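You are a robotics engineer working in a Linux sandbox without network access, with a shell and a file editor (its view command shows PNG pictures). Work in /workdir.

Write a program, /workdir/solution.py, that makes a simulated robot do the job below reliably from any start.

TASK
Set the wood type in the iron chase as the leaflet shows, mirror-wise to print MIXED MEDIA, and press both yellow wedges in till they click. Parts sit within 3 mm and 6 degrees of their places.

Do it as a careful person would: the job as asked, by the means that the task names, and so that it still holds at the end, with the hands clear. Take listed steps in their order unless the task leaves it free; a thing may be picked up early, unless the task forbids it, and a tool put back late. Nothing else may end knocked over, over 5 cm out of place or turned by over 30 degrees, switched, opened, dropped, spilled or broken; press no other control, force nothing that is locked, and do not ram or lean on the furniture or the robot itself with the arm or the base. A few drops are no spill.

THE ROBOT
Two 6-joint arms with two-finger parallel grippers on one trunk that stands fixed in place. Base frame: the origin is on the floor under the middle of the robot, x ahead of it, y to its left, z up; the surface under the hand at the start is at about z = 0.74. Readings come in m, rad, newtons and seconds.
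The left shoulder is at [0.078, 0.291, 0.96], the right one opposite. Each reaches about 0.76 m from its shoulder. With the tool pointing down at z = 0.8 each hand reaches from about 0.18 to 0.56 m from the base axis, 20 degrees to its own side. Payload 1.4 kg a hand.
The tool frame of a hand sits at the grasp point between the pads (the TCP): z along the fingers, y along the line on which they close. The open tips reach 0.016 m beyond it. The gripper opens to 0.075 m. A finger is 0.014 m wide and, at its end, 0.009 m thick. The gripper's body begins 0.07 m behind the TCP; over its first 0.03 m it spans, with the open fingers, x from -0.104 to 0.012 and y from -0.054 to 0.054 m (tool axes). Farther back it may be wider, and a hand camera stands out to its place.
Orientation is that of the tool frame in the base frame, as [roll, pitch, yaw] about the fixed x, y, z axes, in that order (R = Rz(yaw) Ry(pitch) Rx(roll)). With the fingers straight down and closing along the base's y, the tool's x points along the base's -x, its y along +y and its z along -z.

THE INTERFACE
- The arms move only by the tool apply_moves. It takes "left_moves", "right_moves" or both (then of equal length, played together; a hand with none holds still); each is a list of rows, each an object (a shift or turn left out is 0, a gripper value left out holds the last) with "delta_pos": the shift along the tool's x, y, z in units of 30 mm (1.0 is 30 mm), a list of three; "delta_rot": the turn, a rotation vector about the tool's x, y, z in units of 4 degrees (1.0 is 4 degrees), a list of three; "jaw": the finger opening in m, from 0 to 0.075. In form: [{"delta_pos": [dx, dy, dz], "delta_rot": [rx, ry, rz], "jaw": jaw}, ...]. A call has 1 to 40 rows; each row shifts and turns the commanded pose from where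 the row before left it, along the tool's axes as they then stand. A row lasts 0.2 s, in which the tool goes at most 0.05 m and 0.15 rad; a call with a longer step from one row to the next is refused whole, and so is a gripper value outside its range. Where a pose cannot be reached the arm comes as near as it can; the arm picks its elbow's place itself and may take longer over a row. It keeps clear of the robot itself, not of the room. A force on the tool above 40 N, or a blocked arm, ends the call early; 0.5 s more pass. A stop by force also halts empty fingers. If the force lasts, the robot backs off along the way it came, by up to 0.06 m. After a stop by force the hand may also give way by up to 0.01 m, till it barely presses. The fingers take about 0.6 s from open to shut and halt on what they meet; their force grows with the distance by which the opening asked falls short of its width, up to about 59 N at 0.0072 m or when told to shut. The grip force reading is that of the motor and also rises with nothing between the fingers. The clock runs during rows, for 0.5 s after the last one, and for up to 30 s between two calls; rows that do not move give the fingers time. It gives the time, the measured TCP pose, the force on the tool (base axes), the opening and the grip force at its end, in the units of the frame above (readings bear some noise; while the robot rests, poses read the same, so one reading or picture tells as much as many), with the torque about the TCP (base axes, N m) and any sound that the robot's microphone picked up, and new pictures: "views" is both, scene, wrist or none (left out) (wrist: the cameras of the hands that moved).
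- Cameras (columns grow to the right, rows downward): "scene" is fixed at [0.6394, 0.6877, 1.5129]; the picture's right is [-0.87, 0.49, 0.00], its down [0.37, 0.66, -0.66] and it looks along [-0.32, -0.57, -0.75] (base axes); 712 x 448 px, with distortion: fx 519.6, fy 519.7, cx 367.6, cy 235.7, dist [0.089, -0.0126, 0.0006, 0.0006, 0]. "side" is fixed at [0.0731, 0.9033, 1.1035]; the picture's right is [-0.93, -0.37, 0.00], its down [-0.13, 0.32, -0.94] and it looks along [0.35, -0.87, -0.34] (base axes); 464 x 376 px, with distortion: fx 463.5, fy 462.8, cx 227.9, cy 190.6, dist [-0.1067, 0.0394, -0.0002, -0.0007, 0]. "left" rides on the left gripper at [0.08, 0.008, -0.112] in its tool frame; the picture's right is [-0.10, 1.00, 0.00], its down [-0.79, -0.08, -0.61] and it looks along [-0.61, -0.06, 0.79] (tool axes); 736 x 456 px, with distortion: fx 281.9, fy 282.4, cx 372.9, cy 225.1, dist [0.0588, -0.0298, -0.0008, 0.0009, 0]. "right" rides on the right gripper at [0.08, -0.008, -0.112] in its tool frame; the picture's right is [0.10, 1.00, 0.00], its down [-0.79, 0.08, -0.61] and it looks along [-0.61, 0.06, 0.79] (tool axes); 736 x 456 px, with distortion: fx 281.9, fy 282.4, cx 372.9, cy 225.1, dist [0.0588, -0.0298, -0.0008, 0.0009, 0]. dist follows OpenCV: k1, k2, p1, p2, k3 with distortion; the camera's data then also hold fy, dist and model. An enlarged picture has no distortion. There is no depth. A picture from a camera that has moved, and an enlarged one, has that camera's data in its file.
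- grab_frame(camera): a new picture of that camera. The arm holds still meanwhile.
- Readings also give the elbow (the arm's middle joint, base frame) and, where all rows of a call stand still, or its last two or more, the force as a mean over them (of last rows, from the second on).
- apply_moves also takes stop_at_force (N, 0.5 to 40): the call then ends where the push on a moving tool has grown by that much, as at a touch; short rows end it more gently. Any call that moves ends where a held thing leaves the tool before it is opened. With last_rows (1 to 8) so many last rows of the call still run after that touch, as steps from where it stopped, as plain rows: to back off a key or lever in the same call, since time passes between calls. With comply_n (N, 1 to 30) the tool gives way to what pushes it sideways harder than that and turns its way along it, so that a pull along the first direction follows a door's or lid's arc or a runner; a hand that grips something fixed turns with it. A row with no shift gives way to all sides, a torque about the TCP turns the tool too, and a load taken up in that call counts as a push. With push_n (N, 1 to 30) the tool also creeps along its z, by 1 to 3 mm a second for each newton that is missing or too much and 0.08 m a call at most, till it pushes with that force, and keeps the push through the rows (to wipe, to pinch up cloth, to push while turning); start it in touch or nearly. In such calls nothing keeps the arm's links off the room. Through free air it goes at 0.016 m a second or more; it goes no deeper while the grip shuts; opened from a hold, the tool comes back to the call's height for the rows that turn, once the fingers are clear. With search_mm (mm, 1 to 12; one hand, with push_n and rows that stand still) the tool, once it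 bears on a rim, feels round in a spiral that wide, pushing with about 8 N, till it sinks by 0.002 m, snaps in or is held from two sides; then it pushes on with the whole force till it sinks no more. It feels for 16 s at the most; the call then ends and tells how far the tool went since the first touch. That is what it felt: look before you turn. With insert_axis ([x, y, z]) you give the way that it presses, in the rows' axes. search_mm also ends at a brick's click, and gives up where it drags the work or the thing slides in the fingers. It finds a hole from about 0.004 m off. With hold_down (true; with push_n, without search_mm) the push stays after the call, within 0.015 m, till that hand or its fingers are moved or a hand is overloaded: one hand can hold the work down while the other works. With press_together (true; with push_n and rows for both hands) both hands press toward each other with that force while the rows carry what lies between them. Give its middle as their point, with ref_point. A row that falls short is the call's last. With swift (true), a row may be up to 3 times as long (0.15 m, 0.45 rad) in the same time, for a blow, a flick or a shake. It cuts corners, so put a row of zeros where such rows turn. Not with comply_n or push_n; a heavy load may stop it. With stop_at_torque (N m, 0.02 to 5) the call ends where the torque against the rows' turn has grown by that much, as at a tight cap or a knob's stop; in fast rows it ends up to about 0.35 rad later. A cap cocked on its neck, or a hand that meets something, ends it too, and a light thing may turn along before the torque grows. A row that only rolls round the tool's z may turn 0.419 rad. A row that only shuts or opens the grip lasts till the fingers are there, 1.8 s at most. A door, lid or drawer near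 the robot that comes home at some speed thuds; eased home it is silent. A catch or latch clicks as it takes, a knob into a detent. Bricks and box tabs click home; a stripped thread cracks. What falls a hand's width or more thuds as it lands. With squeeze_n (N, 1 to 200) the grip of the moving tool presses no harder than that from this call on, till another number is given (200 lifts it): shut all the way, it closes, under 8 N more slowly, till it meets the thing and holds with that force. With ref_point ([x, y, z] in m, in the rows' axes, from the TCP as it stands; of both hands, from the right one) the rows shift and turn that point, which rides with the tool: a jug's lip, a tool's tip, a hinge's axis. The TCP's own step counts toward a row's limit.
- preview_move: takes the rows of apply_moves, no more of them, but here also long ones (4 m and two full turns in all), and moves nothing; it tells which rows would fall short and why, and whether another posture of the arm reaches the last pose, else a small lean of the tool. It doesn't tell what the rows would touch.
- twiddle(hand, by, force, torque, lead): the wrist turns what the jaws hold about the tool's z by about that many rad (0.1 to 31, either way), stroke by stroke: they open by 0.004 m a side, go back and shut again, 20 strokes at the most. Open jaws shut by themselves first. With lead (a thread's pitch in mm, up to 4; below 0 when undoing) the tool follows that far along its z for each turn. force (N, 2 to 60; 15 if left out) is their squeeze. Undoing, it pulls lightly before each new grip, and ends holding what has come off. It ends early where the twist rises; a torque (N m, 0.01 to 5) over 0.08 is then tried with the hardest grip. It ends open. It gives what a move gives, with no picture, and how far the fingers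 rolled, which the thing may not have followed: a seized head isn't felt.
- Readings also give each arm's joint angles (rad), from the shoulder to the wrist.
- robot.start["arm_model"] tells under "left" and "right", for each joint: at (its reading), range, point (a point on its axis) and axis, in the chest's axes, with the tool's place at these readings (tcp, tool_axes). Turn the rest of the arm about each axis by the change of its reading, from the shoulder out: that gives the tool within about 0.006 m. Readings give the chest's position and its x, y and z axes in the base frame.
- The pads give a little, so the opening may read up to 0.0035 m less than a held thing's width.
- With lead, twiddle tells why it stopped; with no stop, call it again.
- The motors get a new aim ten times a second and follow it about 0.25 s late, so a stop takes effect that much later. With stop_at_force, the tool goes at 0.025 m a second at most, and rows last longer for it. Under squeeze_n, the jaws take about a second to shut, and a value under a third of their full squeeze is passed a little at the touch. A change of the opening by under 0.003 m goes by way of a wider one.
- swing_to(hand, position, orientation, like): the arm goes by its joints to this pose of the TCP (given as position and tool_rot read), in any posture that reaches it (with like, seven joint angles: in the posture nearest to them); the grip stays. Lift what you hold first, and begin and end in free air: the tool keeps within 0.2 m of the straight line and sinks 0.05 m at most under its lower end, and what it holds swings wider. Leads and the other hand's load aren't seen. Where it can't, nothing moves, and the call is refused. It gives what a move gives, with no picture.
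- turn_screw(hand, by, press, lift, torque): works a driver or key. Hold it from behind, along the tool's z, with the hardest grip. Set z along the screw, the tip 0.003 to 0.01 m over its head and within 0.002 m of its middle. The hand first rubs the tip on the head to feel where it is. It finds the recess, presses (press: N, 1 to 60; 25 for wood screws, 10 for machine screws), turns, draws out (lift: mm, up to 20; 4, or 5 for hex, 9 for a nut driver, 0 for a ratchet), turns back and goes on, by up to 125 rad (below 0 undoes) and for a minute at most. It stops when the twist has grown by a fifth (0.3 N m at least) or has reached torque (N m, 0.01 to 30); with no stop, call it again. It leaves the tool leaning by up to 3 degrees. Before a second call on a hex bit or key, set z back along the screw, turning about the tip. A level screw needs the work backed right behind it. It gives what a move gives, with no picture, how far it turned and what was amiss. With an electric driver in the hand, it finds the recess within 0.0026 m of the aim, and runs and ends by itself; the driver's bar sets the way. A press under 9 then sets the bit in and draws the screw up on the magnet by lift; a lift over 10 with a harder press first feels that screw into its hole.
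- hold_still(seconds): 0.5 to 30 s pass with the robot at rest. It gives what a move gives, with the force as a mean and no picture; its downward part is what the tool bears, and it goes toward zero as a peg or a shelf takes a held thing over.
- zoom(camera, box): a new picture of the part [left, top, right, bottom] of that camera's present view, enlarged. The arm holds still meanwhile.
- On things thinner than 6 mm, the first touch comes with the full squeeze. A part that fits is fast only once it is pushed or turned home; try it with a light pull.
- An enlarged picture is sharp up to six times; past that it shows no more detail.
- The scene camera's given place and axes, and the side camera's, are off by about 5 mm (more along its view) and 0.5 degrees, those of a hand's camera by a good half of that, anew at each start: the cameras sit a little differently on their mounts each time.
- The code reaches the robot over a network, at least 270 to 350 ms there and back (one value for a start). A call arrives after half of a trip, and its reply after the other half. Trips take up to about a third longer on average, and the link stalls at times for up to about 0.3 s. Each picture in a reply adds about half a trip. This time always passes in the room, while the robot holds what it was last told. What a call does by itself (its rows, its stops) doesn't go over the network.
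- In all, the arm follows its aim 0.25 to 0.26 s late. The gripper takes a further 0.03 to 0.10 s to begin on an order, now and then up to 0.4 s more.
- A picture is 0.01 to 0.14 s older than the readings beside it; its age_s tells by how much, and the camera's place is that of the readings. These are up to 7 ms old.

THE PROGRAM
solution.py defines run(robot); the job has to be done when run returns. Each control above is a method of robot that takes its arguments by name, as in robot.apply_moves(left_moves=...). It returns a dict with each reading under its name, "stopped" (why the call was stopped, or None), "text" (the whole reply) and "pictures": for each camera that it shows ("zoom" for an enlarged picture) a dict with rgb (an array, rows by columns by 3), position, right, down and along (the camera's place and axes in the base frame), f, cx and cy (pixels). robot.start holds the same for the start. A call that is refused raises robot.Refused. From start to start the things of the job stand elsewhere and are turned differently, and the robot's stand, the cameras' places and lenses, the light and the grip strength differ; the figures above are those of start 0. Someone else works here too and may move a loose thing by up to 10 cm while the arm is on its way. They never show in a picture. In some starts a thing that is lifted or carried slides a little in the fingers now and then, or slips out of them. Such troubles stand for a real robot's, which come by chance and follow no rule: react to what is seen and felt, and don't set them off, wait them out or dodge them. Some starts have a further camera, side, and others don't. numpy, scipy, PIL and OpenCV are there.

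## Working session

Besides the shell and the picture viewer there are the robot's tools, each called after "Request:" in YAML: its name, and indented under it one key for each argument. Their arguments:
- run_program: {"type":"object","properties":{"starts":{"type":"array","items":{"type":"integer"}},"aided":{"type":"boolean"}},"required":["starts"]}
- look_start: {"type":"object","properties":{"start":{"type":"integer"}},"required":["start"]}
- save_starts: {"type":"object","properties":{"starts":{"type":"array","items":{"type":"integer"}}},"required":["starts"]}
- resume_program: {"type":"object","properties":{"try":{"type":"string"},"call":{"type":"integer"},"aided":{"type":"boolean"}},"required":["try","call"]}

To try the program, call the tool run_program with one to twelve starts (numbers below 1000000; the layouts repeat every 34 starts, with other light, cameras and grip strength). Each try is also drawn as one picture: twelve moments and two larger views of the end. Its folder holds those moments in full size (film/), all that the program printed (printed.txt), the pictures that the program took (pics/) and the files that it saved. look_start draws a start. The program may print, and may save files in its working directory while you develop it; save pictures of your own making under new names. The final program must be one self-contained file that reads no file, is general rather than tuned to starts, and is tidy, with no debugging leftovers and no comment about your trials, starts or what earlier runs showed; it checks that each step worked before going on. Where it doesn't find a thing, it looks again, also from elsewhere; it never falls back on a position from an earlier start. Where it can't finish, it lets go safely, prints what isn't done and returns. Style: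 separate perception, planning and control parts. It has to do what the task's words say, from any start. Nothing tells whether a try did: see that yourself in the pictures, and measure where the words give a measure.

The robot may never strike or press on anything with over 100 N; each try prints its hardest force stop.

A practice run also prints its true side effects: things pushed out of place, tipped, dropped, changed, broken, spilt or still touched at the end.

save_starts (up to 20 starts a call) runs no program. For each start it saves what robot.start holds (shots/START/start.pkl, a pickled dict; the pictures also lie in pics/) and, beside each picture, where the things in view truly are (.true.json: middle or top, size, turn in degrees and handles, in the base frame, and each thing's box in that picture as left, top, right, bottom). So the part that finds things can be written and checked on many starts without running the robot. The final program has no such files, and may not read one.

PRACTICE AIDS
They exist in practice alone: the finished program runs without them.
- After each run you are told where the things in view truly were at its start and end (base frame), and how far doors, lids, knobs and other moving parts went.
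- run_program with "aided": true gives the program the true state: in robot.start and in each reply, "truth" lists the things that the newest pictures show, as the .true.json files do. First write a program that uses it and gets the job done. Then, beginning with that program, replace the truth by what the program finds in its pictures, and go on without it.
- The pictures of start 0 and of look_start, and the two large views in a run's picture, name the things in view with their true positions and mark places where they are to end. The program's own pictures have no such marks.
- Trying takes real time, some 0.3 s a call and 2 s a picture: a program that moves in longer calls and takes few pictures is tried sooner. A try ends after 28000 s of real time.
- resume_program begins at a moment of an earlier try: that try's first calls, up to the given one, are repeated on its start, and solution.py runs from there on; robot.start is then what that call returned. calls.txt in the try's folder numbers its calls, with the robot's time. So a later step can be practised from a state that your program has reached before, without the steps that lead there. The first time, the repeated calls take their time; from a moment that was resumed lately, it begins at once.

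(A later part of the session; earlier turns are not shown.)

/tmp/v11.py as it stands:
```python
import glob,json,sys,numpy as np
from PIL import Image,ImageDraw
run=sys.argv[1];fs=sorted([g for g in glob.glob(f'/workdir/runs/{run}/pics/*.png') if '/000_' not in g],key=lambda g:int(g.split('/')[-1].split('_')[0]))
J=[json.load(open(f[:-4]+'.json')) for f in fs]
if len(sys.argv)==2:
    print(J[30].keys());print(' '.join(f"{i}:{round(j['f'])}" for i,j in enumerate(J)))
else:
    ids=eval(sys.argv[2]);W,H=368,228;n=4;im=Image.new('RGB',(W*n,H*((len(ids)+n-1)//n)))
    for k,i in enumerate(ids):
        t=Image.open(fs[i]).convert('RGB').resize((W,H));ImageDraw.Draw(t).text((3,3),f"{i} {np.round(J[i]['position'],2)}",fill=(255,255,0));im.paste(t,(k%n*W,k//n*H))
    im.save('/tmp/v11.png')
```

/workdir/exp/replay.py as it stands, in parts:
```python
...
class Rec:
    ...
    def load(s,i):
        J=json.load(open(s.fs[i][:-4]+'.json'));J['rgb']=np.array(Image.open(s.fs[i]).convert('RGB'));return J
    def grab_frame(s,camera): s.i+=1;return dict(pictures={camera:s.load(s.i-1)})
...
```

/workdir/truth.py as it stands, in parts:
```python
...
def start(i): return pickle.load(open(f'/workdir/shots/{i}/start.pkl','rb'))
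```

View /workdir/runs/060_start3432/film.png

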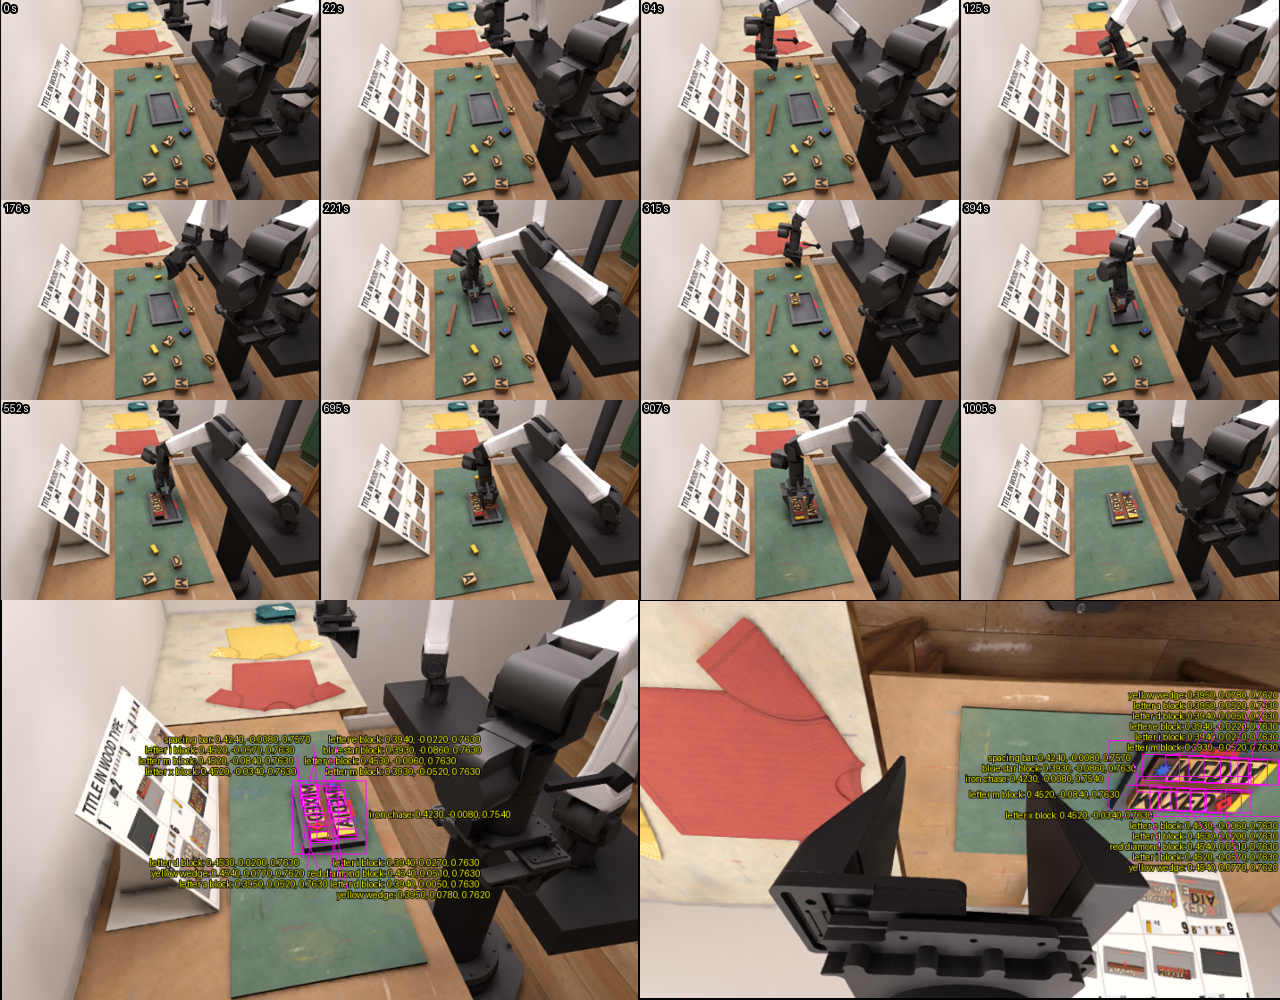

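Request:
run_program:
  starts: [3470,3505,3540,3575,3610,3645,3680,3715,3750,3785]

```text
start 3470: the program ran to its end; ended at 954 s after 444 calls; force stops 0; side effects: none; picture: runs/061_start3470/film.png
truly, at the start (base frame, m): iron chase middle [0.429, -0.038, 0.754], turned -90.0 degrees; letter m block middle [0.39, 0.123, 0.758], turned 112.0 degrees; letter i block middle [0.338, -0.345, 0.758], turned 155.0 degrees; letter x block middle [0.487, 0.358, 0.757], turned -107.0 degrees; letter e block middle [0.589, -0.317, 0.758], turned 100.0 degrees; letter d block middle [0.403, 0.321, 0.758], turned -168.0 degrees; red diamond block middle [0.338, -0.199, 0.758], turned 11.0 degrees; blue star block middle [0.323, 0.028, 0.757], turned 124.0 degrees; letter m block middle [0.383, 0.254, 0.758], turned 105.0 degrees; letter e block middle [0.453, -0.412, 0.758], turned 86.0 degrees; letter d block middle [0.322, 0.186, 0.756], turned -117.0 degrees; letter i block middle [0.4, -0.379, 0.758], turned 33.0 degrees; letter a block middle [0.492, 0.306, 0.758], turned 75.0 degrees; spacing bar middle [0.549, 0.068, 0.752], turned 94.0 degrees; yellow wedge middle [0.585, 0.198, 0.756], turned -13.0 degrees; yellow wedge middle [0.598, -0.259, 0.756], turned -84.0 degrees
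truly, at the end (base frame, m): iron chase middle [0.429, -0.038, 0.754], turned -90.0 degrees; letter m block middle [0.459, -0.114, 0.763], turned -90.0 degrees; letter i block middle [0.459, -0.088, 0.763], turned -90.0 degrees; letter x block middle [0.459, -0.064, 0.763], turned 90.0 degrees; letter e block middle [0.4, -0.052, 0.763], turned -90.0 degrees; letter d block middle [0.4, -0.026, 0.763], turned -90.0 degrees; red diamond block middle [0.459, 0.021, 0.763], turned 89.0 degrees; blue star block middle [0.399, -0.116, 0.763], turned 90.0 degrees; letter m block middle [0.4, -0.083, 0.763], turned -90.0 degrees; letter e block middle [0.459, -0.037, 0.763], turned -90.0 degrees; letter d block middle [0.459, -0.01, 0.763], turned -90.0 degrees; letter i block middle [0.4, -0.003, 0.763], turned 90.0 degrees; letter a block middle [0.4, 0.022, 0.763], turned -90.0 degrees; spacing bar middle [0.43, -0.038, 0.757], turned 89.0 degrees; yellow wedge middle [0.459, 0.047, 0.762], turned -91.0 degrees; yellow wedge middle [0.4, 0.048, 0.762], turned -91.0 degrees
The type is set and both wedges have clicked.

start 3505: the program ran to its end; ended at 814 s after 396 calls; force stops 0; side effects: none; picture: runs/061_start3505/film.png
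truly, at the start (base frame, m): iron chase middle [0.291, -0.005, 0.754], turned 74.0 degrees; letter m block middle [0.332, 0.255, 0.758], turned 169.0 degrees; letter i block middle [0.42, 0.009, 0.758], turned 6.0 degrees; letter x block middle [0.516, 0.137, 0.758], turned -115.0 degrees; letter e block middle [0.301, -0.171, 0.758], turned 142.0 degrees; letter d block middle [0.394, 0.371, 0.758], turned 119.0 degrees; red diamond block middle [0.499, -0.132, 0.758], turned 49.0 degrees; blue star block middle [0.232, -0.315, 0.758], turned -48.0 degrees; letter m block middle [0.22, 0.253, 0.757], turned 108.0 degrees; letter e block middle [0.449, -0.298, 0.758], turned -145.0 degrees; letter d block middle [0.279, 0.327, 0.758], turned -42.0 degrees; letter i block middle [0.237, -0.241, 0.758], turned -95.0 degrees; letter a block middle [0.421, 0.124, 0.758], turned -98.0 degrees; spacing bar middle [0.468, 0.004, 0.752], turned -89.0 degrees; yellow wedge middle [0.508, 0.191, 0.756], turned 76.0 degrees; yellow wedge middle [0.336, -0.342, 0.756], turned 22.0 degrees
truly, at the end (base frame, m): iron chase middle [0.291, -0.004, 0.754], turned 74.0 degrees; letter m block middle [0.284, 0.077, 0.763], turned 74.0 degrees; letter i block middle [0.31, -0.046, 0.763], turned 74.0 degrees; letter x block middle [0.27, 0.029, 0.763], turned -106.0 degrees; letter e block middle [0.262, 0.002, 0.763], turned 74.0 degrees; letter d block middle [0.255, -0.023, 0.763], turned 74.0 degrees; red diamond block middle [0.246, -0.053, 0.763], turned 74.0 degrees; blue star block middle [0.341, 0.063, 0.763], turned 74.0 degrees; letter m block middle [0.332, 0.03, 0.763], turned 74.0 degrees; letter e block middle [0.324, 0.001, 0.763], turned 74.0 degrees; letter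 d block middle [0.316, -0.024, 0.763], turned 74.0 degrees; letter i block middle [0.276, 0.051, 0.763], turned 74.0 degrees; letter a block middle [0.303, -0.07, 0.763], turned 74.0 degrees; spacing bar middle [0.291, -0.004, 0.757], turned -106.0 degrees; yellow wedge middle [0.296, -0.095, 0.762], turned 74.0 degrees; yellow wedge middle [0.239, -0.079, 0.762], turned 74.0 degrees
Setback: the letter I is not where it was.
The type is set and both wedges have clicked.

start 3540: the program ran to its end; ended at 1041 s after 489 calls; force stops 1, the hardest at 40 N; side effects: none; picture: runs/061_start3540/film.png
truly, at the start (base frame, m): iron chase middle [0.415, 0.005, 0.754], turned 88.0 degrees; letter m block middle [0.489, 0.392, 0.758], turned -103.0 degrees; letter i block middle [0.504, -0.326, 0.758], turned 39.0 degrees; letter x block middle [0.371, 0.171, 0.758], turned -96.0 degrees; letter e block middle [0.553, -0.074, 0.758], turned -85.0 degrees; letter d block middle [0.584, 0.36, 0.758], turned -17.0 degrees; red diamond block middle [0.337, -0.257, 0.758], turned 143.0 degrees; blue star block middle [0.308, -0.015, 0.752], turned 103.0 degrees; letter m block middle [0.335, 0.357, 0.758], turned 105.0 degrees; letter e block middle [0.517, 0.127, 0.758], turned 15.0 degrees; letter d block middle [0.397, 0.288, 0.758], turned 19.0 degrees; letter i block middle [0.607, -0.132, 0.758], turned -141.0 degrees; letter a block middle [0.593, 0.285, 0.758], turned -105.0 degrees; spacing bar middle [0.589, 0.131, 0.752], turned -91.0 degrees; yellow wedge middle [0.632, 0.171, 0.756], turned -54.0 degrees; yellow wedge middle [0.557, -0.315, 0.756], turned 94.0 degrees
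truly, at the end (base frame, m): iron chase middle [0.415, 0.005, 0.754], turned 88.0 degrees; letter m block middle [0.446, 0.049, 0.763], turned 88.0 degrees; letter i block middle [0.387, 0.056, 0.763], turned 88.0 degrees; letter x block middle [0.386, 0.032, 0.763], turned -92.0 degrees; letter e block middle [0.445, 0.019, 0.763], turned 88.0 degrees; letter d block middle [0.444, -0.008, 0.763], turned 88.0 degrees; red diamond block middle [0.383, -0.053, 0.763], turned -92.0 degrees; blue star block middle [0.447, 0.083, 0.763], turned 88.0 degrees; letter m block middle [0.388, 0.082, 0.763], turned 88.0 degrees; letter e block middle [0.385, 0.005, 0.763], turned 88.0 degrees; letter d block middle [0.384, -0.022, 0.763], turned 88.0 degrees; letter i block middle [0.443, -0.03, 0.763], turned -92.0 degrees; letter a block middle [0.442, -0.055, 0.763], turned 88.0 degrees; spacing bar middle [0.415, 0.006, 0.757], turned -92.0 degrees; yellow wedge middle [0.441, -0.081, 0.762], turned -92.0 degrees; yellow wedge middle [0.382, -0.079, 0.762], turned 88.0 degrees
Setback: the fingers do not get around the letter A.
The type is set and both wedges have clicked.

start 3575: the program ran to its end; ended at 888 s after 418 calls; force stops 0; side effects: none; picture: runs/061_start3575/film.png
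truly, at the start (base frame, m): iron chase middle [0.382, 0.05, 0.754], turned -90.0 degrees; letter m block middle [0.258, 0.229, 0.752], turned -14.0 degrees; letter i block middle [0.484, -0.345, 0.757], turned 136.0 degrees; letter x block middle [0.37, 0.463, 0.752], turned 179.0 degrees; letter e block middle [0.48, -0.275, 0.758], turned -100.0 degrees; letter d block middle [0.477, 0.219, 0.758], turned -30.0 degrees; red diamond block middle [0.415, -0.33, 0.758], turned 94.0 degrees; blue star block middle [0.405, 0.2, 0.758], turned 14.0 degrees; letter m block middle [0.277, 0.109, 0.757], turned 90.0 degrees; letter e block middle [0.353, -0.1, 0.758], turned -112.0 degrees; letter d block middle [0.286, 0.395, 0.758], turned -102.0 degrees; letter i block middle [0.556, -0.213, 0.758], turned 61.0 degrees; letter a block middle [0.527, 0.293, 0.758], turned -8.0 degrees; spacing bar middle [0.498, 0.014, 0.752], turned -78.0 degrees; yellow wedge middle [0.478, 0.436, 0.756], turned -83.0 degrees; yellow wedge middle [0.552, -0.11, 0.756], turned -19.0 degrees
truly, at the end (base frame, m): iron chase middle [0.383, 0.049, 0.754], turned -90.0 degrees; letter m block middle [0.412, -0.026, 0.763], turned -90.0 degrees; letter i block middle [0.412, 0.0, 0.763], turned -90.0 degrees; letter x block middle [0.412, 0.024, 0.763], turned 90.0 degrees; letter e block middle [0.353, 0.035, 0.763], turned -90.0 degrees; letter d block middle [0.412, 0.078, 0.763], turned -90.0 degrees; red diamond block middle [0.412, 0.109, 0.763], turned -90.0 degrees; blue star block middle [0.353, -0.029, 0.763], turned -90.0 degrees; letter m block middle [0.353, 0.005, 0.763], turned -90.0 degrees; letter e block middle [0.412, 0.051, 0.763], turned -90.0 degrees; letter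 d block middle [0.353, 0.062, 0.763], turned -90.0 degrees; letter i block middle [0.353, 0.084, 0.763], turned 90.0 degrees; letter a block middle [0.353, 0.109, 0.763], turned -90.0 degrees; spacing bar middle [0.383, 0.05, 0.757], turned -90.0 degrees; yellow wedge middle [0.412, 0.135, 0.762], turned 90.0 degrees; yellow wedge middle [0.353, 0.135, 0.762], turned 90.0 degrees
Setback: the letter D does not go in.
Setback: the spacing bar is not where it was.
The type is set and both wedges have clicked.

start 3610: the program ran to its end; ended at 962 s after 429 calls; force stops 0; side effects: none; picture: runs/061_start3610/film.png
truly, at the start (base frame, m): iron chase middle [0.429, 0.0, 0.754], turned -90.0 degrees; letter m block middle [0.38, 0.36, 0.758], turned -118.0 degrees; letter i block middle [0.621, -0.05, 0.758], turned -108.0 degrees; letter x block middle [0.331, -0.043, 0.758], turned -9.0 degrees; letter e block middle [0.529, -0.122, 0.758], turned -86.0 degrees; letter d block middle [0.453, 0.248, 0.758], turned 7.0 degrees; red diamond block middle [0.348, -0.313, 0.758], turned 148.0 degrees; blue star block middle [0.586, -0.142, 0.758], turned -164.0 degrees; letter m block middle [0.333, 0.182, 0.758], turned 130.0 degrees; letter e block middle [0.519, -0.221, 0.758], turned -93.0 degrees; letter d block middle [0.54, 0.32, 0.758], turned 16.0 degrees; letter i block middle [0.545, -0.352, 0.758], turned -103.0 degrees; letter a block middle [0.602, 0.295, 0.758], turned -42.0 degrees; spacing bar middle [0.574, -0.001, 0.752], turned -88.0 degrees; yellow wedge middle [0.532, 0.025, 0.756], turned 25.0 degrees; yellow wedge middle [0.563, -0.299, 0.756], turned -70.0 degrees
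truly, at the end (base frame, m): iron chase middle [0.43, -0.001, 0.754], turned -90.0 degrees; letter m block middle [0.4, -0.045, 0.763], turned -90.0 degrees; letter i block middle [0.401, 0.034, 0.763], turned -90.0 degrees; letter x block middle [0.459, -0.027, 0.763], turned 90.0 degrees; letter e block middle [0.4, -0.015, 0.763], turned -90.0 degrees; letter d block middle [0.46, 0.027, 0.763], turned -90.0 degrees; red diamond block middle [0.46, 0.058, 0.763], turned -90.0 degrees; blue star block middle [0.4, -0.079, 0.763], turned -90.0 degrees; letter m block middle [0.459, -0.077, 0.763], turned -90.0 degrees; letter e block middle [0.459, 0.001, 0.763], turned -90.0 degrees; letter d block middle [0.4, 0.012, 0.763], turned -90.0 degrees; letter i block middle [0.459, -0.05, 0.763], turned 90.0 degrees; letter a block middle [0.401, 0.059, 0.763], turned -90.0 degrees; spacing bar middle [0.43, -0.001, 0.757], turned -90.0 degrees; yellow wedge middle [0.459, 0.085, 0.762], turned -90.0 degrees; yellow wedge middle [0.401, 0.085, 0.762], turned 90.0 degrees
The type is set and both wedges have clicked.

start 3645: the program ran to its end; ended at 872 s after 423 calls; force stops 0; side effects: none; picture: runs/061_start3645/film.png
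truly, at the start (base frame, m): iron chase middle [0.511, 0.105, 0.754], turned -2.0 degrees; letter m block middle [0.422, 0.483, 0.758], turned -110.0 degrees; letter i block middle [0.324, -0.005, 0.756], turned 118.0 degrees; letter x block middle [0.567, 0.396, 0.758], turned -96.0 degrees; letter e block middle [0.302, 0.059, 0.752], turned -17.0 degrees; letter d block middle [0.614, 0.264, 0.758], turned -115.0 degrees; red diamond block middle [0.59, -0.044, 0.758], turned -177.0 degrees; blue star block middle [0.48, 0.243, 0.758], turned 91.0 degrees; letter m block middle [0.336, 0.37, 0.758], turned -40.0 degrees; letter e block middle [0.514, -0.086, 0.758], turned -77.0 degrees; letter d block middle [0.312, 0.292, 0.755], turned -52.0 degrees; letter i block middle [0.356, -0.17, 0.758], turned -106.0 degrees; letter a block middle [0.501, 0.472, 0.758], turned 54.0 degrees; spacing bar middle [0.479, 0.316, 0.752], turned -175.0 degrees; yellow wedge middle [0.644, 0.207, 0.756], turned -3.0 degrees; yellow wedge middle [0.354, -0.076, 0.756], turned 117.0 degrees
truly, at the end (base frame, m): iron chase middle [0.512, 0.105, 0.754], turned -2.0 degrees; letter m block middle [0.556, 0.075, 0.763], turned -2.0 degrees; letter i block middle [0.562, 0.134, 0.763], turned 178.0 degrees; letter x block middle [0.538, 0.134, 0.763], turned 178.0 degrees; letter e block middle [0.511, 0.135, 0.763], turned -2.0 degrees; letter d block middle [0.499, 0.076, 0.763], turned -2.0 degrees; red diamond block middle [0.453, 0.137, 0.763], turned 178.0 degrees; blue star block middle [0.589, 0.074, 0.763], turned 178.0 degrees; letter m block middle [0.588, 0.133, 0.763], turned -2.0 degrees; letter e block middle [0.525, 0.076, 0.763], turned -2.0 degrees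; letter d block middle [0.484, 0.136, 0.763], turned -2.0 degrees; letter i block middle [0.476, 0.077, 0.763], turned -2.0 degrees; letter a block middle [0.451, 0.078, 0.763], turned -2.0 degrees; spacing bar middle [0.512, 0.106, 0.757], turned 178.0 degrees; yellow wedge middle [0.425, 0.079, 0.762], turned -1.0 degrees; yellow wedge middle [0.427, 0.137, 0.762], turned 178.0 degrees
The type is set and both wedges have clicked.

start 3680: the program ran to its end; ended at 838 s after 389 calls; force stops 0; side effects: none; picture: runs/061_start3680/film.png
truly, at the start (base frame, m): iron chase middle [0.332, 0.1, 0.754], turned -90.0 degrees; letter m block middle [0.506, 0.358, 0.758], turned 47.0 degrees; letter i block middle [0.27, -0.061, 0.758], turned -125.0 degrees; letter x block middle [0.518, 0.071, 0.758], turned 94.0 degrees; letter e block middle [0.362, -0.283, 0.758], turned -67.0 degrees; letter d block middle [0.384, 0.441, 0.758], turned -129.0 degrees; red diamond block middle [0.216, -0.205, 0.755], turned 34.0 degrees; blue star block middle [0.426, -0.257, 0.758], turned 90.0 degrees; letter m block middle [0.45, 0.119, 0.758], turned -7.0 degrees; letter e block middle [0.218, -0.005, 0.755], turned -103.0 degrees; letter d block middle [0.409, 0.501, 0.756], turned 66.0 degrees; letter i block middle [0.471, -0.181, 0.758], turned 82.0 degrees; letter a block middle [0.202, 0.182, 0.752], turned -12.0 degrees; spacing bar middle [0.482, -0.052, 0.752], turned 93.0 degrees; yellow wedge middle [0.497, 0.238, 0.756], turned -135.0 degrees; yellow wedge middle [0.545, -0.143, 0.756], turned -146.0 degrees
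truly, at the end (base frame, m): iron chase middle [0.333, 0.099, 0.754], turned -90.0 degrees; letter m block middle [0.303, 0.055, 0.763], turned -90.0 degrees; letter i block middle [0.362, 0.05, 0.763], turned -90.0 degrees; letter x block middle [0.362, 0.074, 0.763], turned 90.0 degrees; letter e block middle [0.362, 0.101, 0.763], turned -90.0 degrees; letter d block middle [0.362, 0.128, 0.763], turned -90.0 degrees; red diamond block middle [0.362, 0.159, 0.763], turned 90.0 degrees; blue star block middle [0.303, 0.021, 0.763], turned -90.0 degrees; letter m block middle [0.362, 0.024, 0.763], turned -90.0 degrees; letter e block middle [0.303, 0.085, 0.763], turned -90.0 degrees; letter d block middle [0.303, 0.112, 0.763], turned -90.0 degrees; letter i block middle [0.303, 0.134, 0.763], turned 90.0 degrees; letter a block middle [0.303, 0.159, 0.763], turned -90.0 degrees; spacing bar middle [0.333, 0.1, 0.757], turned 90.0 degrees; yellow wedge middle [0.362, 0.185, 0.762], turned 90.0 degrees; yellow wedge middle [0.303, 0.185, 0.762], turned -90.0 degrees
Setback: the letter D is not where it was.
Setback: the letter I does not sit right.
The type is set and both wedges have clicked.

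start 3715: the program ran to its end; ended at 869 s after 425 calls; force stops 0; side effects: none; picture: runs/061_start3715/film.png
truly, at the start (base frame, m): iron chase middle [0.332, -0.05, 0.754], turned -90.0 degrees; letter m block middle [0.212, 0.201, 0.755], turned 93.0 degrees; letter i block middle [0.393, -0.251, 0.758], turned 22.0 degrees; letter x block middle [0.35, 0.18, 0.758], turned -33.0 degrees; letter e block middle [0.222, -0.269, 0.756], turned 33.0 degrees; letter d block middle [0.299, 0.254, 0.758], turned 4.0 degrees; red diamond block middle [0.499, -0.356, 0.758], turned -27.0 degrees; blue star block middle [0.29, -0.453, 0.756], turned -43.0 degrees; letter m block middle [0.234, 0.101, 0.758], turned -178.0 degrees; letter e block middle [0.236, -0.349, 0.758], turned -52.0 degrees; letter d block middle [0.27, 0.171, 0.758], turned -105.0 degrees; letter i block middle [0.209, -0.188, 0.752], turned -67.0 degrees; letter a block middle [0.506, 0.12, 0.758], turned -122.0 degrees; spacing bar middle [0.467, -0.013, 0.752], turned -83.0 degrees; yellow wedge middle [0.504, 0.238, 0.756], turned -167.0 degrees; yellow wedge middle [0.487, -0.251, 0.756], turned 97.0 degrees
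truly, at the end (base frame, m): iron chase middle [0.333, -0.05, 0.754], turned -90.0 degrees; letter m block middle [0.303, -0.095, 0.763], turned -90.0 degrees; letter i block middle [0.362, -0.1, 0.763], turned 90.0 degrees; letter x block middle [0.362, -0.076, 0.763], turned -90.0 degrees; letter e block middle [0.303, -0.065, 0.763], turned -90.0 degrees; letter d block middle [0.362, -0.022, 0.763], turned -90.0 degrees; red diamond block middle [0.362, 0.009, 0.763], turned 90.0 degrees; blue star block middle [0.303, -0.129, 0.763], turned 90.0 degrees; letter m block middle [0.362, -0.126, 0.763], turned -90.0 degrees; letter e block middle [0.362, -0.049, 0.763], turned -90.0 degrees; letter d block middle [0.303, -0.038, 0.763], turned -90.0 degrees; letter i block middle [0.303, -0.016, 0.763], turned -90.0 degrees; letter a block middle [0.303, 0.009, 0.763], turned -90.0 degrees; spacing bar middle [0.333, -0.05, 0.757], turned -90.0 degrees; yellow wedge middle [0.303, 0.035, 0.762], turned 90.0 degrees; yellow wedge middle [0.362, 0.035, 0.762], turned -90.0 degrees
The type is set and both wedges have clicked.

start 3750: the program ran to its end; ended at 1136 s after 489 calls; force stops 0; side effects: none; picture: runs/061_start3750/film.png
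truly, at the start (base frame, m): iron chase middle [0.482, 0.05, 0.754], turned -90.0 degrees; letter m block middle [0.649, -0.007, 0.758], turned 12.0 degrees; letter i block middle [0.647, 0.072, 0.758], turned 78.0 degrees; letter x block middle [0.651, 0.223, 0.758], turned -141.0 degrees; letter e block middle [0.63, -0.327, 0.758], turned -131.0 degrees; letter d block middle [0.521, 0.407, 0.758], turned -52.0 degrees; red diamond block middle [0.575, -0.3, 0.758], turned -178.0 degrees; blue star block middle [0.642, -0.156, 0.758], turned 59.0 degrees; letter m block middle [0.583, 0.06, 0.758], turned -175.0 degrees; letter e block middle [0.388, -0.263, 0.758], turned -139.0 degrees; letter d block middle [0.435, 0.384, 0.758], turned -118.0 degrees; letter i block middle [0.636, -0.279, 0.758], turned -79.0 degrees; letter a block middle [0.366, 0.344, 0.755], turned 68.0 degrees; spacing bar middle [0.572, 0.347, 0.752], turned -1.0 degrees; yellow wedge middle [0.371, 0.265, 0.754], turned -51.0 degrees; yellow wedge middle [0.508, -0.209, 0.756], turned 54.0 degrees
truly, at the end (base frame, m): iron chase middle [0.483, 0.05, 0.754], turned -90.0 degrees; letter m block middle [0.453, 0.005, 0.763], turned -90.0 degrees; letter i block middle [0.453, 0.084, 0.763], turned -90.0 degrees; letter x block middle [0.512, 0.024, 0.763], turned -90.0 degrees; letter e block middle [0.453, 0.035, 0.763], turned -90.0 degrees; letter d block middle [0.512, 0.078, 0.763], turned -90.0 degrees; red diamond block middle [0.512, 0.109, 0.763], turned 90.0 degrees; blue star block middle [0.453, -0.029, 0.763], turned 90.0 degrees; letter m block middle [0.512, -0.026, 0.763], turned -90.0 degrees; letter e block middle [0.512, 0.051, 0.763], turned -90.0 degrees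; letter d block middle [0.453, 0.062, 0.763], turned -90.0 degrees; letter i block middle [0.512, 0.0, 0.763], turned -90.0 degrees; letter a block middle [0.453, 0.109, 0.763], turned -90.0 degrees; spacing bar middle [0.483, 0.049, 0.757], turned -90.0 degrees; yellow wedge middle [0.512, 0.135, 0.762], turned 90.0 degrees; yellow wedge middle [0.453, 0.135, 0.762], turned 91.0 degrees
Setback: the letter X is not where it was.
The type is set and both wedges have clicked.

start 3785: the program ran to its end; ended at 866 s after 385 calls; force stops 0; side effects: none; picture: runs/061_start3785/film.png
truly, at the start (base frame, m): iron chase middle [0.382, 0.1, 0.754], turned -90.0 degrees; letter m block middle [0.416, 0.495, 0.757], turned -11.0 degrees; letter i block middle [0.422, -0.146, 0.758], turned 87.0 degrees; letter x block middle [0.286, 0.407, 0.758], turned 27.0 degrees; letter e block middle [0.564, -0.042, 0.758], turned 143.0 degrees; letter d block middle [0.269, 0.301, 0.755], turned -170.0 degrees; red diamond block middle [0.512, -0.17, 0.758], turned 118.0 degrees; blue star block middle [0.566, -0.234, 0.758], turned -146.0 degrees; letter m block middle [0.341, 0.261, 0.758], turned -10.0 degrees; letter e block middle [0.261, 0.067, 0.752], turned 3.0 degrees; letter d block middle [0.268, 0.174, 0.755], turned 45.0 degrees; letter i block middle [0.263, -0.064, 0.752], turned 16.0 degrees; letter a block middle [0.575, 0.242, 0.758], turned 83.0 degrees; spacing bar middle [0.527, 0.1, 0.752], turned -88.0 degrees; yellow wedge middle [0.406, 0.329, 0.756], turned 47.0 degrees; yellow wedge middle [0.353, -0.294, 0.756], turned 29.0 degrees
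truly, at the end (base frame, m): iron chase middle [0.383, 0.099, 0.754], turned -90.0 degrees; letter m block middle [0.353, 0.055, 0.763], turned -90.0 degrees; letter i block middle [0.353, 0.134, 0.763], turned 90.0 degrees; letter x block middle [0.412, 0.074, 0.763], turned -90.0 degrees; letter e block middle [0.353, 0.085, 0.763], turned -90.0 degrees; letter d block middle [0.412, 0.128, 0.763], turned -90.0 degrees; red diamond block middle [0.412, 0.159, 0.763], turned -90.0 degrees; blue star block middle [0.353, 0.021, 0.763], turned -90.0 degrees; letter m block middle [0.412, 0.024, 0.763], turned -90.0 degrees; letter e block middle [0.412, 0.101, 0.763], turned -90.0 degrees; letter d block middle [0.353, 0.112, 0.763], turned -90.0 degrees; letter i block middle [0.412, 0.05, 0.763], turned -90.0 degrees; letter a block middle [0.353, 0.159, 0.763], turned -90.0 degrees; spacing bar middle [0.383, 0.1, 0.757], turned 90.0 degrees; yellow wedge middle [0.412, 0.185, 0.762], turned 90.0 degrees; yellow wedge middle [0.353, 0.185, 0.762], turned 90.0 degrees
The type is set and both wedges have clicked.
```

```bash
cd /workdir && head -5 runs/061_start3540/calls.txt | cut -c1-250; grep -n -i "stop\|force" runs/061_start3540/calls.txt | cut -c1-300 | head; python3 - <<'EOF'
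import glob,json,numpy as np
fs=sorted([g for g in glob.glob('/workdir/runs/061_start3540/pics/*.png') if '/000_' not in g],key=lambda g:int(g.split('/')[-1].split('_')[0]))
for i,f in enumerate(fs):
    j=json.load(open(f[:-4]+'.json'));p=np.array(j['position']);a=np.array(j['along'])
    t=p+a*(0.76-p[2])/a[2]
    if i>95 and t[1]>0.17: print(i,f.split('/')[-1],np.round(p,3),np.round(t,2))
EOF
```

```text
1 2.5 s apply_moves
2 5.2 s apply_moves
3 6.4 s apply_moves
4 6.7 s grab_frame
5 7.2 s zoom
103 330_zoom.png [0.601 0.399 0.959] [0.57 0.32 0.76]
104 336_zoom.png [0.608 0.395 0.929] [0.58 0.33 0.76]
105 340_zoom.png [0.607 0.394 0.964] [0.57 0.31 0.76]
106 342_zoom.png [0.474 0.163 0.942] [0.54 0.26 0.76]
107 347_zoom.png [0.476 0.166 0.941] [0.53 0.26 0.76]
108 349_zoom.png [0.423 0.25  0.919] [0.57 0.19 0.76]
109 351_zoom.png [0.427 0.25  0.893] [0.55 0.2  0.76]
110 356_zoom.png [0.425 0.25  0.92 ] [0.58 0.19 0.76]
120 393_zoom.png [0.551 0.161 0.895] [0.65 0.39 0.76]
121 396_zoom.png [0.553 0.16  0.864] [0.63 0.34 0.76]
122 405_zoom.png [0.413 0.289 0.945] [0.75 0.25 0.76]
123 407_zoom.png [0.489 0.312 0.902] [0.69 0.25 0.76]
124 409_zoom.png [0.49  0.315 0.879] [0.66 0.26 0.76]
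125 414_zoom.png [0.487 0.313 0.906] [0.69 0.25 0.76]
145 480_zoom.png [0.513 0.073 0.858] [1.08 0.41 0.76]
146 485_zoom.png [0.508 0.076 0.824] [0.93 0.34 0.76]
147 491_zoom.png [0.507 0.076 0.854] [1.13 0.47 0.76]
```

```bash
cd /workdir && python3 /tmp/v11.py 061_start3540 "[120,121,122,123,124,125,126,127]"; awk '$1>=380 && $1<=402' runs/061_start3540/calls.txt | tr '\n' ';'
```

```text
380 816.4 s apply_moves;381 816.8 s zoom;382 819.0 s apply_moves;383 819.4 s zoom;384 821.8 s apply_moves;385 823.2 s apply_moves;386 824.7 s apply_moves;387 826.5 s apply_moves;388 826.8 s zoom;389 831.2 s apply_moves;390 831.5 s zoom;391 833.2 s apply_moves;392 834.6 s apply_moves;393 835.9 s apply_moves;394 844.7 s apply_moves;395 849.8 s apply_moves;396 850.1 s zoom;397 851.8 s apply_moves;398 853.7 s apply_moves;399 854.0 s zoom;400 858.8 s apply_moves;401 859.1 s zoom;402 863.1 s apply_moves;
```

View /tmp/v11.png

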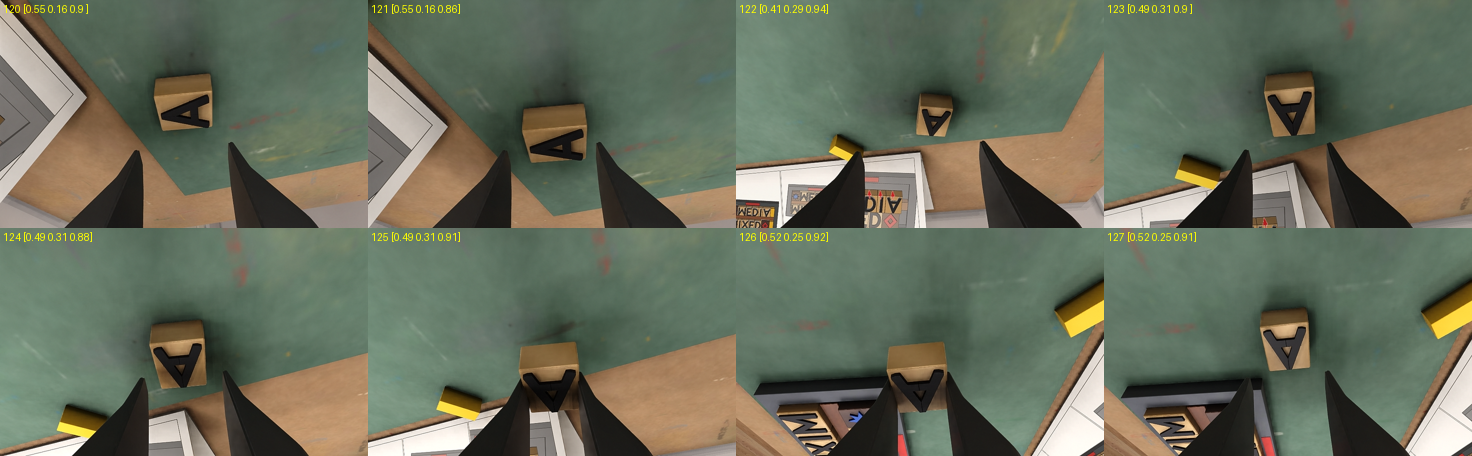

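```bash
cd /workdir && cmp solution.py /tmp/solution_v14.py && cat > solution.py <<'EOF'
def run(robot):
    print(robot.start["text"][:1200])
    print(robot.start["stopped"])
    for camera in ("scene", "side", "left"):
        try:
            robot.grab_frame(camera=camera)
        except robot.Refused as e:
            print(e)
EOF
```

```text
(no output)
```

Request:
resume_program:
  try: "061_start3540"
  call: 391

```text
start 3540: the program ran to its end; ended at 826 s after 3 calls; force stops 1, the hardest at 40 N; side effects: none; picture: runs/062_start3540/film.png
truly, at the start (base frame, m): iron chase middle [0.415, 0.005, 0.754], turned 88.0 degrees; letter m block middle [0.489, 0.392, 0.758], turned -103.0 degrees; letter i block middle [0.504, -0.326, 0.758], turned 39.0 degrees; letter x block middle [0.371, 0.171, 0.758], turned -96.0 degrees; letter e block middle [0.553, -0.074, 0.758], turned -85.0 degrees; letter d block middle [0.584, 0.36, 0.758], turned -17.0 degrees; red diamond block middle [0.337, -0.257, 0.758], turned 143.0 degrees; blue star block middle [0.308, -0.015, 0.752], turned 103.0 degrees; letter m block middle [0.335, 0.357, 0.758], turned 105.0 degrees; letter e block middle [0.517, 0.127, 0.758], turned 15.0 degrees; letter d block middle [0.397, 0.288, 0.758], turned 19.0 degrees; letter i block middle [0.607, -0.132, 0.758], turned -141.0 degrees; letter a block middle [0.593, 0.285, 0.758], turned -105.0 degrees; spacing bar middle [0.589, 0.131, 0.752], turned -91.0 degrees; yellow wedge middle [0.632, 0.171, 0.756], turned -54.0 degrees; yellow wedge middle [0.557, -0.315, 0.756], turned 94.0 degrees
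truly, at the end (base frame, m): iron chase middle [0.415, 0.005, 0.754], turned 88.0 degrees; letter m block middle [0.495, 0.39, 0.758], turned -104.0 degrees; letter i block middle [0.387, 0.055, 0.763], turned 88.0 degrees; letter x block middle [0.386, 0.032, 0.763], turned -92.0 degrees; letter e block middle [0.445, 0.028, 0.763], turned 87.0 degrees; letter d block middle [0.587, 0.36, 0.758], turned -17.0 degrees; red diamond block middle [0.383, -0.053, 0.763], turned -92.0 degrees; blue star block middle [0.312, -0.011, 0.752], turned 90.0 degrees; letter m block middle [0.388, 0.082, 0.763], turned 88.0 degrees; letter e block middle [0.385, 0.004, 0.763], turned 88.0 degrees; letter d block middle [0.384, -0.022, 0.763], turned 88.0 degrees; letter i block middle [0.443, -0.023, 0.763], turned -92.0 degrees; letter a block middle [0.526, 0.168, 0.758], turned -179.0 degrees; spacing bar middle [0.415, 0.005, 0.757], turned -92.0 degrees; yellow wedge middle [0.632, 0.171, 0.756], turned -54.0 degrees; yellow wedge middle [0.557, -0.315, 0.756], turned 93.0 degrees
time_s: 824.6
left_position: [0.4436, -0.0759, 0.8154]
left_tool_rot: [2.836, 0.236, 1.424]
left_contact_force: [0.1, -0.7, 0.6]
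left_torque: [0.07, 0.01, 0.03]
left_finger_gap: 0.0308
left_gripper_force: 0.1
left_joint angles: [0.843, 0.929, 0.0, 1.164, 0.667, 1.593, -0.841]
left_elbow: [0.2138, 0.1279, 1.1169]
right_position: [0.2569, -0.4005, 0.9936]
right_tool_rot: [3.138, -0.026, 2.944]
right_contact_force: [1.9, -0.7, 1.0]
right_torque: [0.0, -0.01, -0.02]
right_finger_gap: 0.0542
right_gripper_force: 0.0
right_joint angles: [-0.424, -0.007, 0.0, 1.784, 1.391, 1.574, -0.227]
right_elbow: [0.0766, -0.3058, 1.2226]
left joints allow a turn about the tool's z of: [1.222, -2.967]
chest position: [0.0002, 0.0, 0.9601]
chest axes: [[1.0, 0.0, 0.0], [0.0, 1.0, 0.0], [0.0, 0.0, 1.0]]
stops so far: 1, the hardest at 40 N
None
```

```bash
cd /workdir && cp solution.py /tmp/probe.py && cp /tmp/solution_v14.py solution.py && ls -dt runs/* | head -2
```

```text
runs/062_start3540
runs/061_start3750
```

```bash
cd /workdir && python3 - <<'EOF'
import glob,json,numpy as np
fs=sorted([g for g in glob.glob('/workdir/runs/061_start3540/pics/*.png') if '/000_' not in g],key=lambda g:int(g.split('/')[-1].split('_')[0]))
calls=[l.split() for l in open('/workdir/runs/061_start3540/calls.txt')]
pc=[int(c[0]) for c in calls if c[3] in('zoom','grab_frame')]
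print(len(fs),len(pc))
for i,f in enumerate(fs):
    j=json.load(open(f[:-4]+'.json'));p=np.array(j['position'])
    if 62<i<106 or 119<i<123: print(i,'call',pc[i],round(j['f']),np.round(p,2),end=' | ')
EOF
```

```text
161 161
63 call 165 460 [ 0.28 -0.21  0.9 ] | 64 call 169 460 [ 0.28 -0.21  0.93] | 65 call 171 460 [ 0.39 -0.15  0.93] | 66 call 174 460 [ 0.38 -0.13  0.9 ] | 67 call 177 460 [ 0.39 -0.13  0.94] | 68 call 180 352 [0.6  0.25 0.86] | 69 call 182 352 [0.6  0.25 0.84] | 70 call 186 352 [0.6  0.26 0.81] | 71 call 188 352 [0.45 0.13 0.86] | 72 call 193 352 [0.45 0.13 0.82] | 73 call 196 352 [0.45 0.13 0.86] | 74 call 198 352 [ 0.35 -0.    0.92] | 75 call 200 352 [0.35 0.   0.89] | 76 call 205 352 [0.35 0.   0.91] | 77 call 207 460 [0.29 0.08 0.9 ] | 78 call 210 460 [0.29 0.06 0.88] | 79 call 215 460 [0.28 0.07 0.91] | 80 call 217 460 [0.43 0.16 0.93] | 81 call 221 460 [0.46 0.17 0.89] | 82 call 223 460 [0.44 0.16 0.91] | 83 call 226 460 [0.46 0.17 0.88] | 84 call 229 460 [0.46 0.17 0.92] | 85 call 231 460 [0.46 0.31 0.93] | 86 call 234 460 [0.45 0.31 0.89] | 87 call 240 460 [0.45 0.31 0.93] | 88 call 242 460 [0.43 0.11 0.95] | 89 call 246 460 [0.43 0.1  0.93] | 90 call 249 460 [0.45 0.12 0.89] | 91 call 252 460 [0.45 0.12 0.94] | 92 call 255 460 [ 0.43 -0.09  0.88] | 93 call 257 460 [ 0.43 -0.09  0.85] | 94 call 262 460 [ 0.43 -0.09  0.88] | 95 call 264 460 [ 0.51 -0.29  0.88] | 96 call 269 460 [ 0.52 -0.28  0.88] | 97 call 271 460 [ 0.41 -0.16  0.9 ] | 98 call 273 460 [ 0.41 -0.16  0.88] | 99 call 280 460 [ 0.41 -0.16  0.91] | 100 call 282 460 [ 0.43 -0.1   0.9 ] | 101 call 286 460 [ 0.44 -0.09  0.87] | 102 call 289 460 [ 0.45 -0.09  0.91] | 103 call 292 460 [0.6  0.4  0.96] | 104 call 297 460 [0.61 0.4  0.93] | 105 call 301 460 [0.61 0.39 0.96] | 120 call 351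 460 [0.55 0.16 0.9 ] | 121 call 354 460 [0.55 0.16 0.86] | 122 call 363 460 [0.41 0.29 0.94] | 
```

```bash
cd /workdir && awk '$1>=349 && $1<=364' runs/061_start3540/calls.txt | tr '\n' ';'; cat > solution.py <<'EOF'
def run(robot):
    print([l for l in robot.start["text"].splitlines() if l.startswith(("left_pos", "left_tool", "left_cont", "stops", "time"))], robot.start["stopped"])
    for camera in ("scene", "side", "left"):
        try:
            robot.grab_frame(camera=camera)
        except robot.Refused as e:
            print(e)
EOF
```

```text
349 760.4 s apply_moves;350 764.7 s apply_moves;351 765.0 s zoom;352 767.4 s apply_moves;353 768.6 s apply_moves;354 768.9 s zoom;355 771.3 s apply_moves;356 773.0 s apply_moves;357 774.4 s apply_moves;358 775.6 s apply_moves;359 777.4 s apply_moves;360 778.8 s apply_moves;361 780.8 s apply_moves;362 784.6 s apply_moves;363 784.9 s zoom;364 789.0 s apply_moves;
```

Request:
resume_program:
  try: "061_start3540"
  call: 356

```text
start 3540: the program ran to its end; ended at 766 s after 3 calls; force stops 1, the hardest at 40 N; side effects: wt a1 is still touched; picture: runs/063_start3540/film.png
truly, at the start (base frame, m): iron chase middle [0.415, 0.005, 0.754], turned 88.0 degrees; letter m block middle [0.489, 0.392, 0.758], turned -103.0 degrees; letter i block middle [0.504, -0.326, 0.758], turned 39.0 degrees; letter x block middle [0.371, 0.171, 0.758], turned -96.0 degrees; letter e block middle [0.553, -0.074, 0.758], turned -85.0 degrees; letter d block middle [0.584, 0.36, 0.758], turned -17.0 degrees; red diamond block middle [0.337, -0.257, 0.758], turned 143.0 degrees; blue star block middle [0.308, -0.015, 0.752], turned 103.0 degrees; letter m block middle [0.335, 0.357, 0.758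], turned 105.0 degrees; letter e block middle [0.517, 0.127, 0.758], turned 15.0 degrees; letter d block middle [0.397, 0.288, 0.758], turned 19.0 degrees; letter i block middle [0.607, -0.132, 0.758], turned -141.0 degrees; letter a block middle [0.593, 0.285, 0.758], turned -105.0 degrees; spacing bar middle [0.589, 0.131, 0.752], turned -91.0 degrees; yellow wedge middle [0.632, 0.171, 0.756], turned -54.0 degrees; yellow wedge middle [0.557, -0.315, 0.756], turned 94.0 degrees
truly, at the end (base frame, m): iron chase middle [0.415, 0.005, 0.754], turned 88.0 degrees; letter m block middle [0.495, 0.39, 0.758], turned -104.0 degrees; letter i block middle [0.387, 0.055, 0.763], turned 88.0 degrees; letter x block middle [0.386, 0.032, 0.763], turned -92.0 degrees; letter e block middle [0.445, 0.028, 0.763], turned 87.0 degrees; letter d block middle [0.587, 0.36, 0.758], turned -17.0 degrees; red diamond block middle [0.383, -0.053, 0.763], turned -92.0 degrees; blue star block middle [0.312, -0.011, 0.752], turned 90.0 degrees; letter m block middle [0.388, 0.082, 0.763], turned 88.0 degrees; letter e block middle [0.385, 0.004, 0.763], turned 88.0 degrees; letter d block middle [0.384, -0.022, 0.763], turned 88.0 degrees; letter i block middle [0.443, -0.023, 0.763], turned -92.0 degrees; letter a block middle [0.593, 0.285, 0.758], turned -105.0 degrees; spacing bar middle [0.415, 0.005, 0.757], turned -92.0 degrees; yellow wedge middle [0.632, 0.171, 0.756], turned -54.0 degrees; yellow wedge middle [0.557, -0.315, 0.756], turned 93.0 degrees
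['time_s: 764.4', 'left_position: [0.6083, 0.2698, 0.7958]', 'left_tool_rot: [-3.026, 0.422, -1.835]', 'left_contact_force: [7.3, -1.5, 0.7]', 'stops so far: 1, the hardest at 40 N'] None
```

```bash
cd /workdir && cp solution.py /tmp/probe.py && cp /tmp/solution_v14.py solution.py && ls -dt runs/* | head -1
```

```text
runs/063_start3540
```

```bash
cd /workdir && awk '$1>=196 && $1<=217' runs/061_start3540/calls.txt | tr '\n' ';'; cp /tmp/probe.py solution.py
```

```text
196 435.0 s zoom;197 439.9 s apply_moves;198 440.2 s zoom;199 442.1 s apply_moves;200 442.5 s zoom;201 444.0 s apply_moves;202 451.8 s apply_moves;203 456.8 s apply_moves;204 458.2 s apply_moves;205 458.6 s zoom;206 462.9 s apply_moves;207 463.2 s zoom;208 465.4 s apply_moves;209 466.6 s apply_moves;210 466.9 s zoom;211 468.8 s apply_moves;212 470.0 s apply_moves;213 471.9 s apply_moves;214 473.8 s apply_moves;215 474.1 s zoom;216 476.5 s apply_moves;217 476.8 s zoom;
```

Request:
resume_program:
  try: "061_start3540"
  call: 206

```text
start 3540: the program ran to its end; ended at 459 s after 3 calls; force stops 1, the hardest at 40 N; side effects: none; picture: runs/064_start3540/film.png
truly, at the start (base frame, m): iron chase middle [0.415, 0.005, 0.754], turned 88.0 degrees; letter m block middle [0.489, 0.392, 0.758], turned -103.0 degrees; letter i block middle [0.504, -0.326, 0.758], turned 39.0 degrees; letter x block middle [0.371, 0.171, 0.758], turned -96.0 degrees; letter e block middle [0.553, -0.074, 0.758], turned -85.0 degrees; letter d block middle [0.584, 0.36, 0.758], turned -17.0 degrees; red diamond block middle [0.337, -0.257, 0.758], turned 143.0 degrees; blue star block middle [0.308, -0.015, 0.752], turned 103.0 degrees; letter m block middle [0.335, 0.357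, 0.758], turned 105.0 degrees; letter e block middle [0.517, 0.127, 0.758], turned 15.0 degrees; letter d block middle [0.397, 0.288, 0.758], turned 19.0 degrees; letter i block middle [0.607, -0.132, 0.758], turned -141.0 degrees; letter a block middle [0.593, 0.285, 0.758], turned -105.0 degrees; spacing bar middle [0.589, 0.131, 0.752], turned -91.0 degrees; yellow wedge middle [0.632, 0.171, 0.756], turned -54.0 degrees; yellow wedge middle [0.557, -0.315, 0.756], turned 94.0 degrees
truly, at the end (base frame, m): iron chase middle [0.415, 0.005, 0.754], turned 88.0 degrees; letter m block middle [0.489, 0.392, 0.758], turned -104.0 degrees; letter i block middle [0.387, 0.055, 0.763], turned 88.0 degrees; letter x block middle [0.387, 0.032, 0.763], turned -92.0 degrees; letter e block middle [0.553, -0.074, 0.758], turned -85.0 degrees; letter d block middle [0.584, 0.36, 0.758], turned -17.0 degrees; red diamond block middle [0.384, -0.053, 0.763], turned -92.0 degrees; blue star block middle [0.308, -0.015, 0.752], turned 103.0 degrees; letter m block middle [0.389, 0.082, 0.763], turned 88.0 degrees; letter e block middle [0.386, 0.005, 0.763], turned 88.0 degrees; letter d block middle [0.385, -0.022, 0.763], turned 88.0 degrees; letter i block middle [0.607, -0.132, 0.758], turned -141.0 degrees; letter a block middle [0.593, 0.285, 0.758], turned -105.0 degrees; spacing bar middle [0.422, 0.005, 0.757], turned -93.0 degrees; yellow wedge middle [0.632, 0.171, 0.756], turned -54.0 degrees; yellow wedge middle [0.557, -0.315, 0.756], turned 93.0 degrees
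['time_s: 457.6', 'left_position: [0.3137, -0.0224, 0.8013]', 'left_tool_rot: [3.014, 0.236, 1.738]', 'left_contact_force: [2.4, -3.7, -0.3]', 'stops so far: 1, the hardest at 40 N'] None
```

```bash
cd /workdir && cp /tmp/solution_v14.py solution.py && ls -dt runs/* | head -1
```

```text
runs/064_start3540
```

```bash
cd /workdir && cp /tmp/probe.py solution.py
```

```text
(no output)
```

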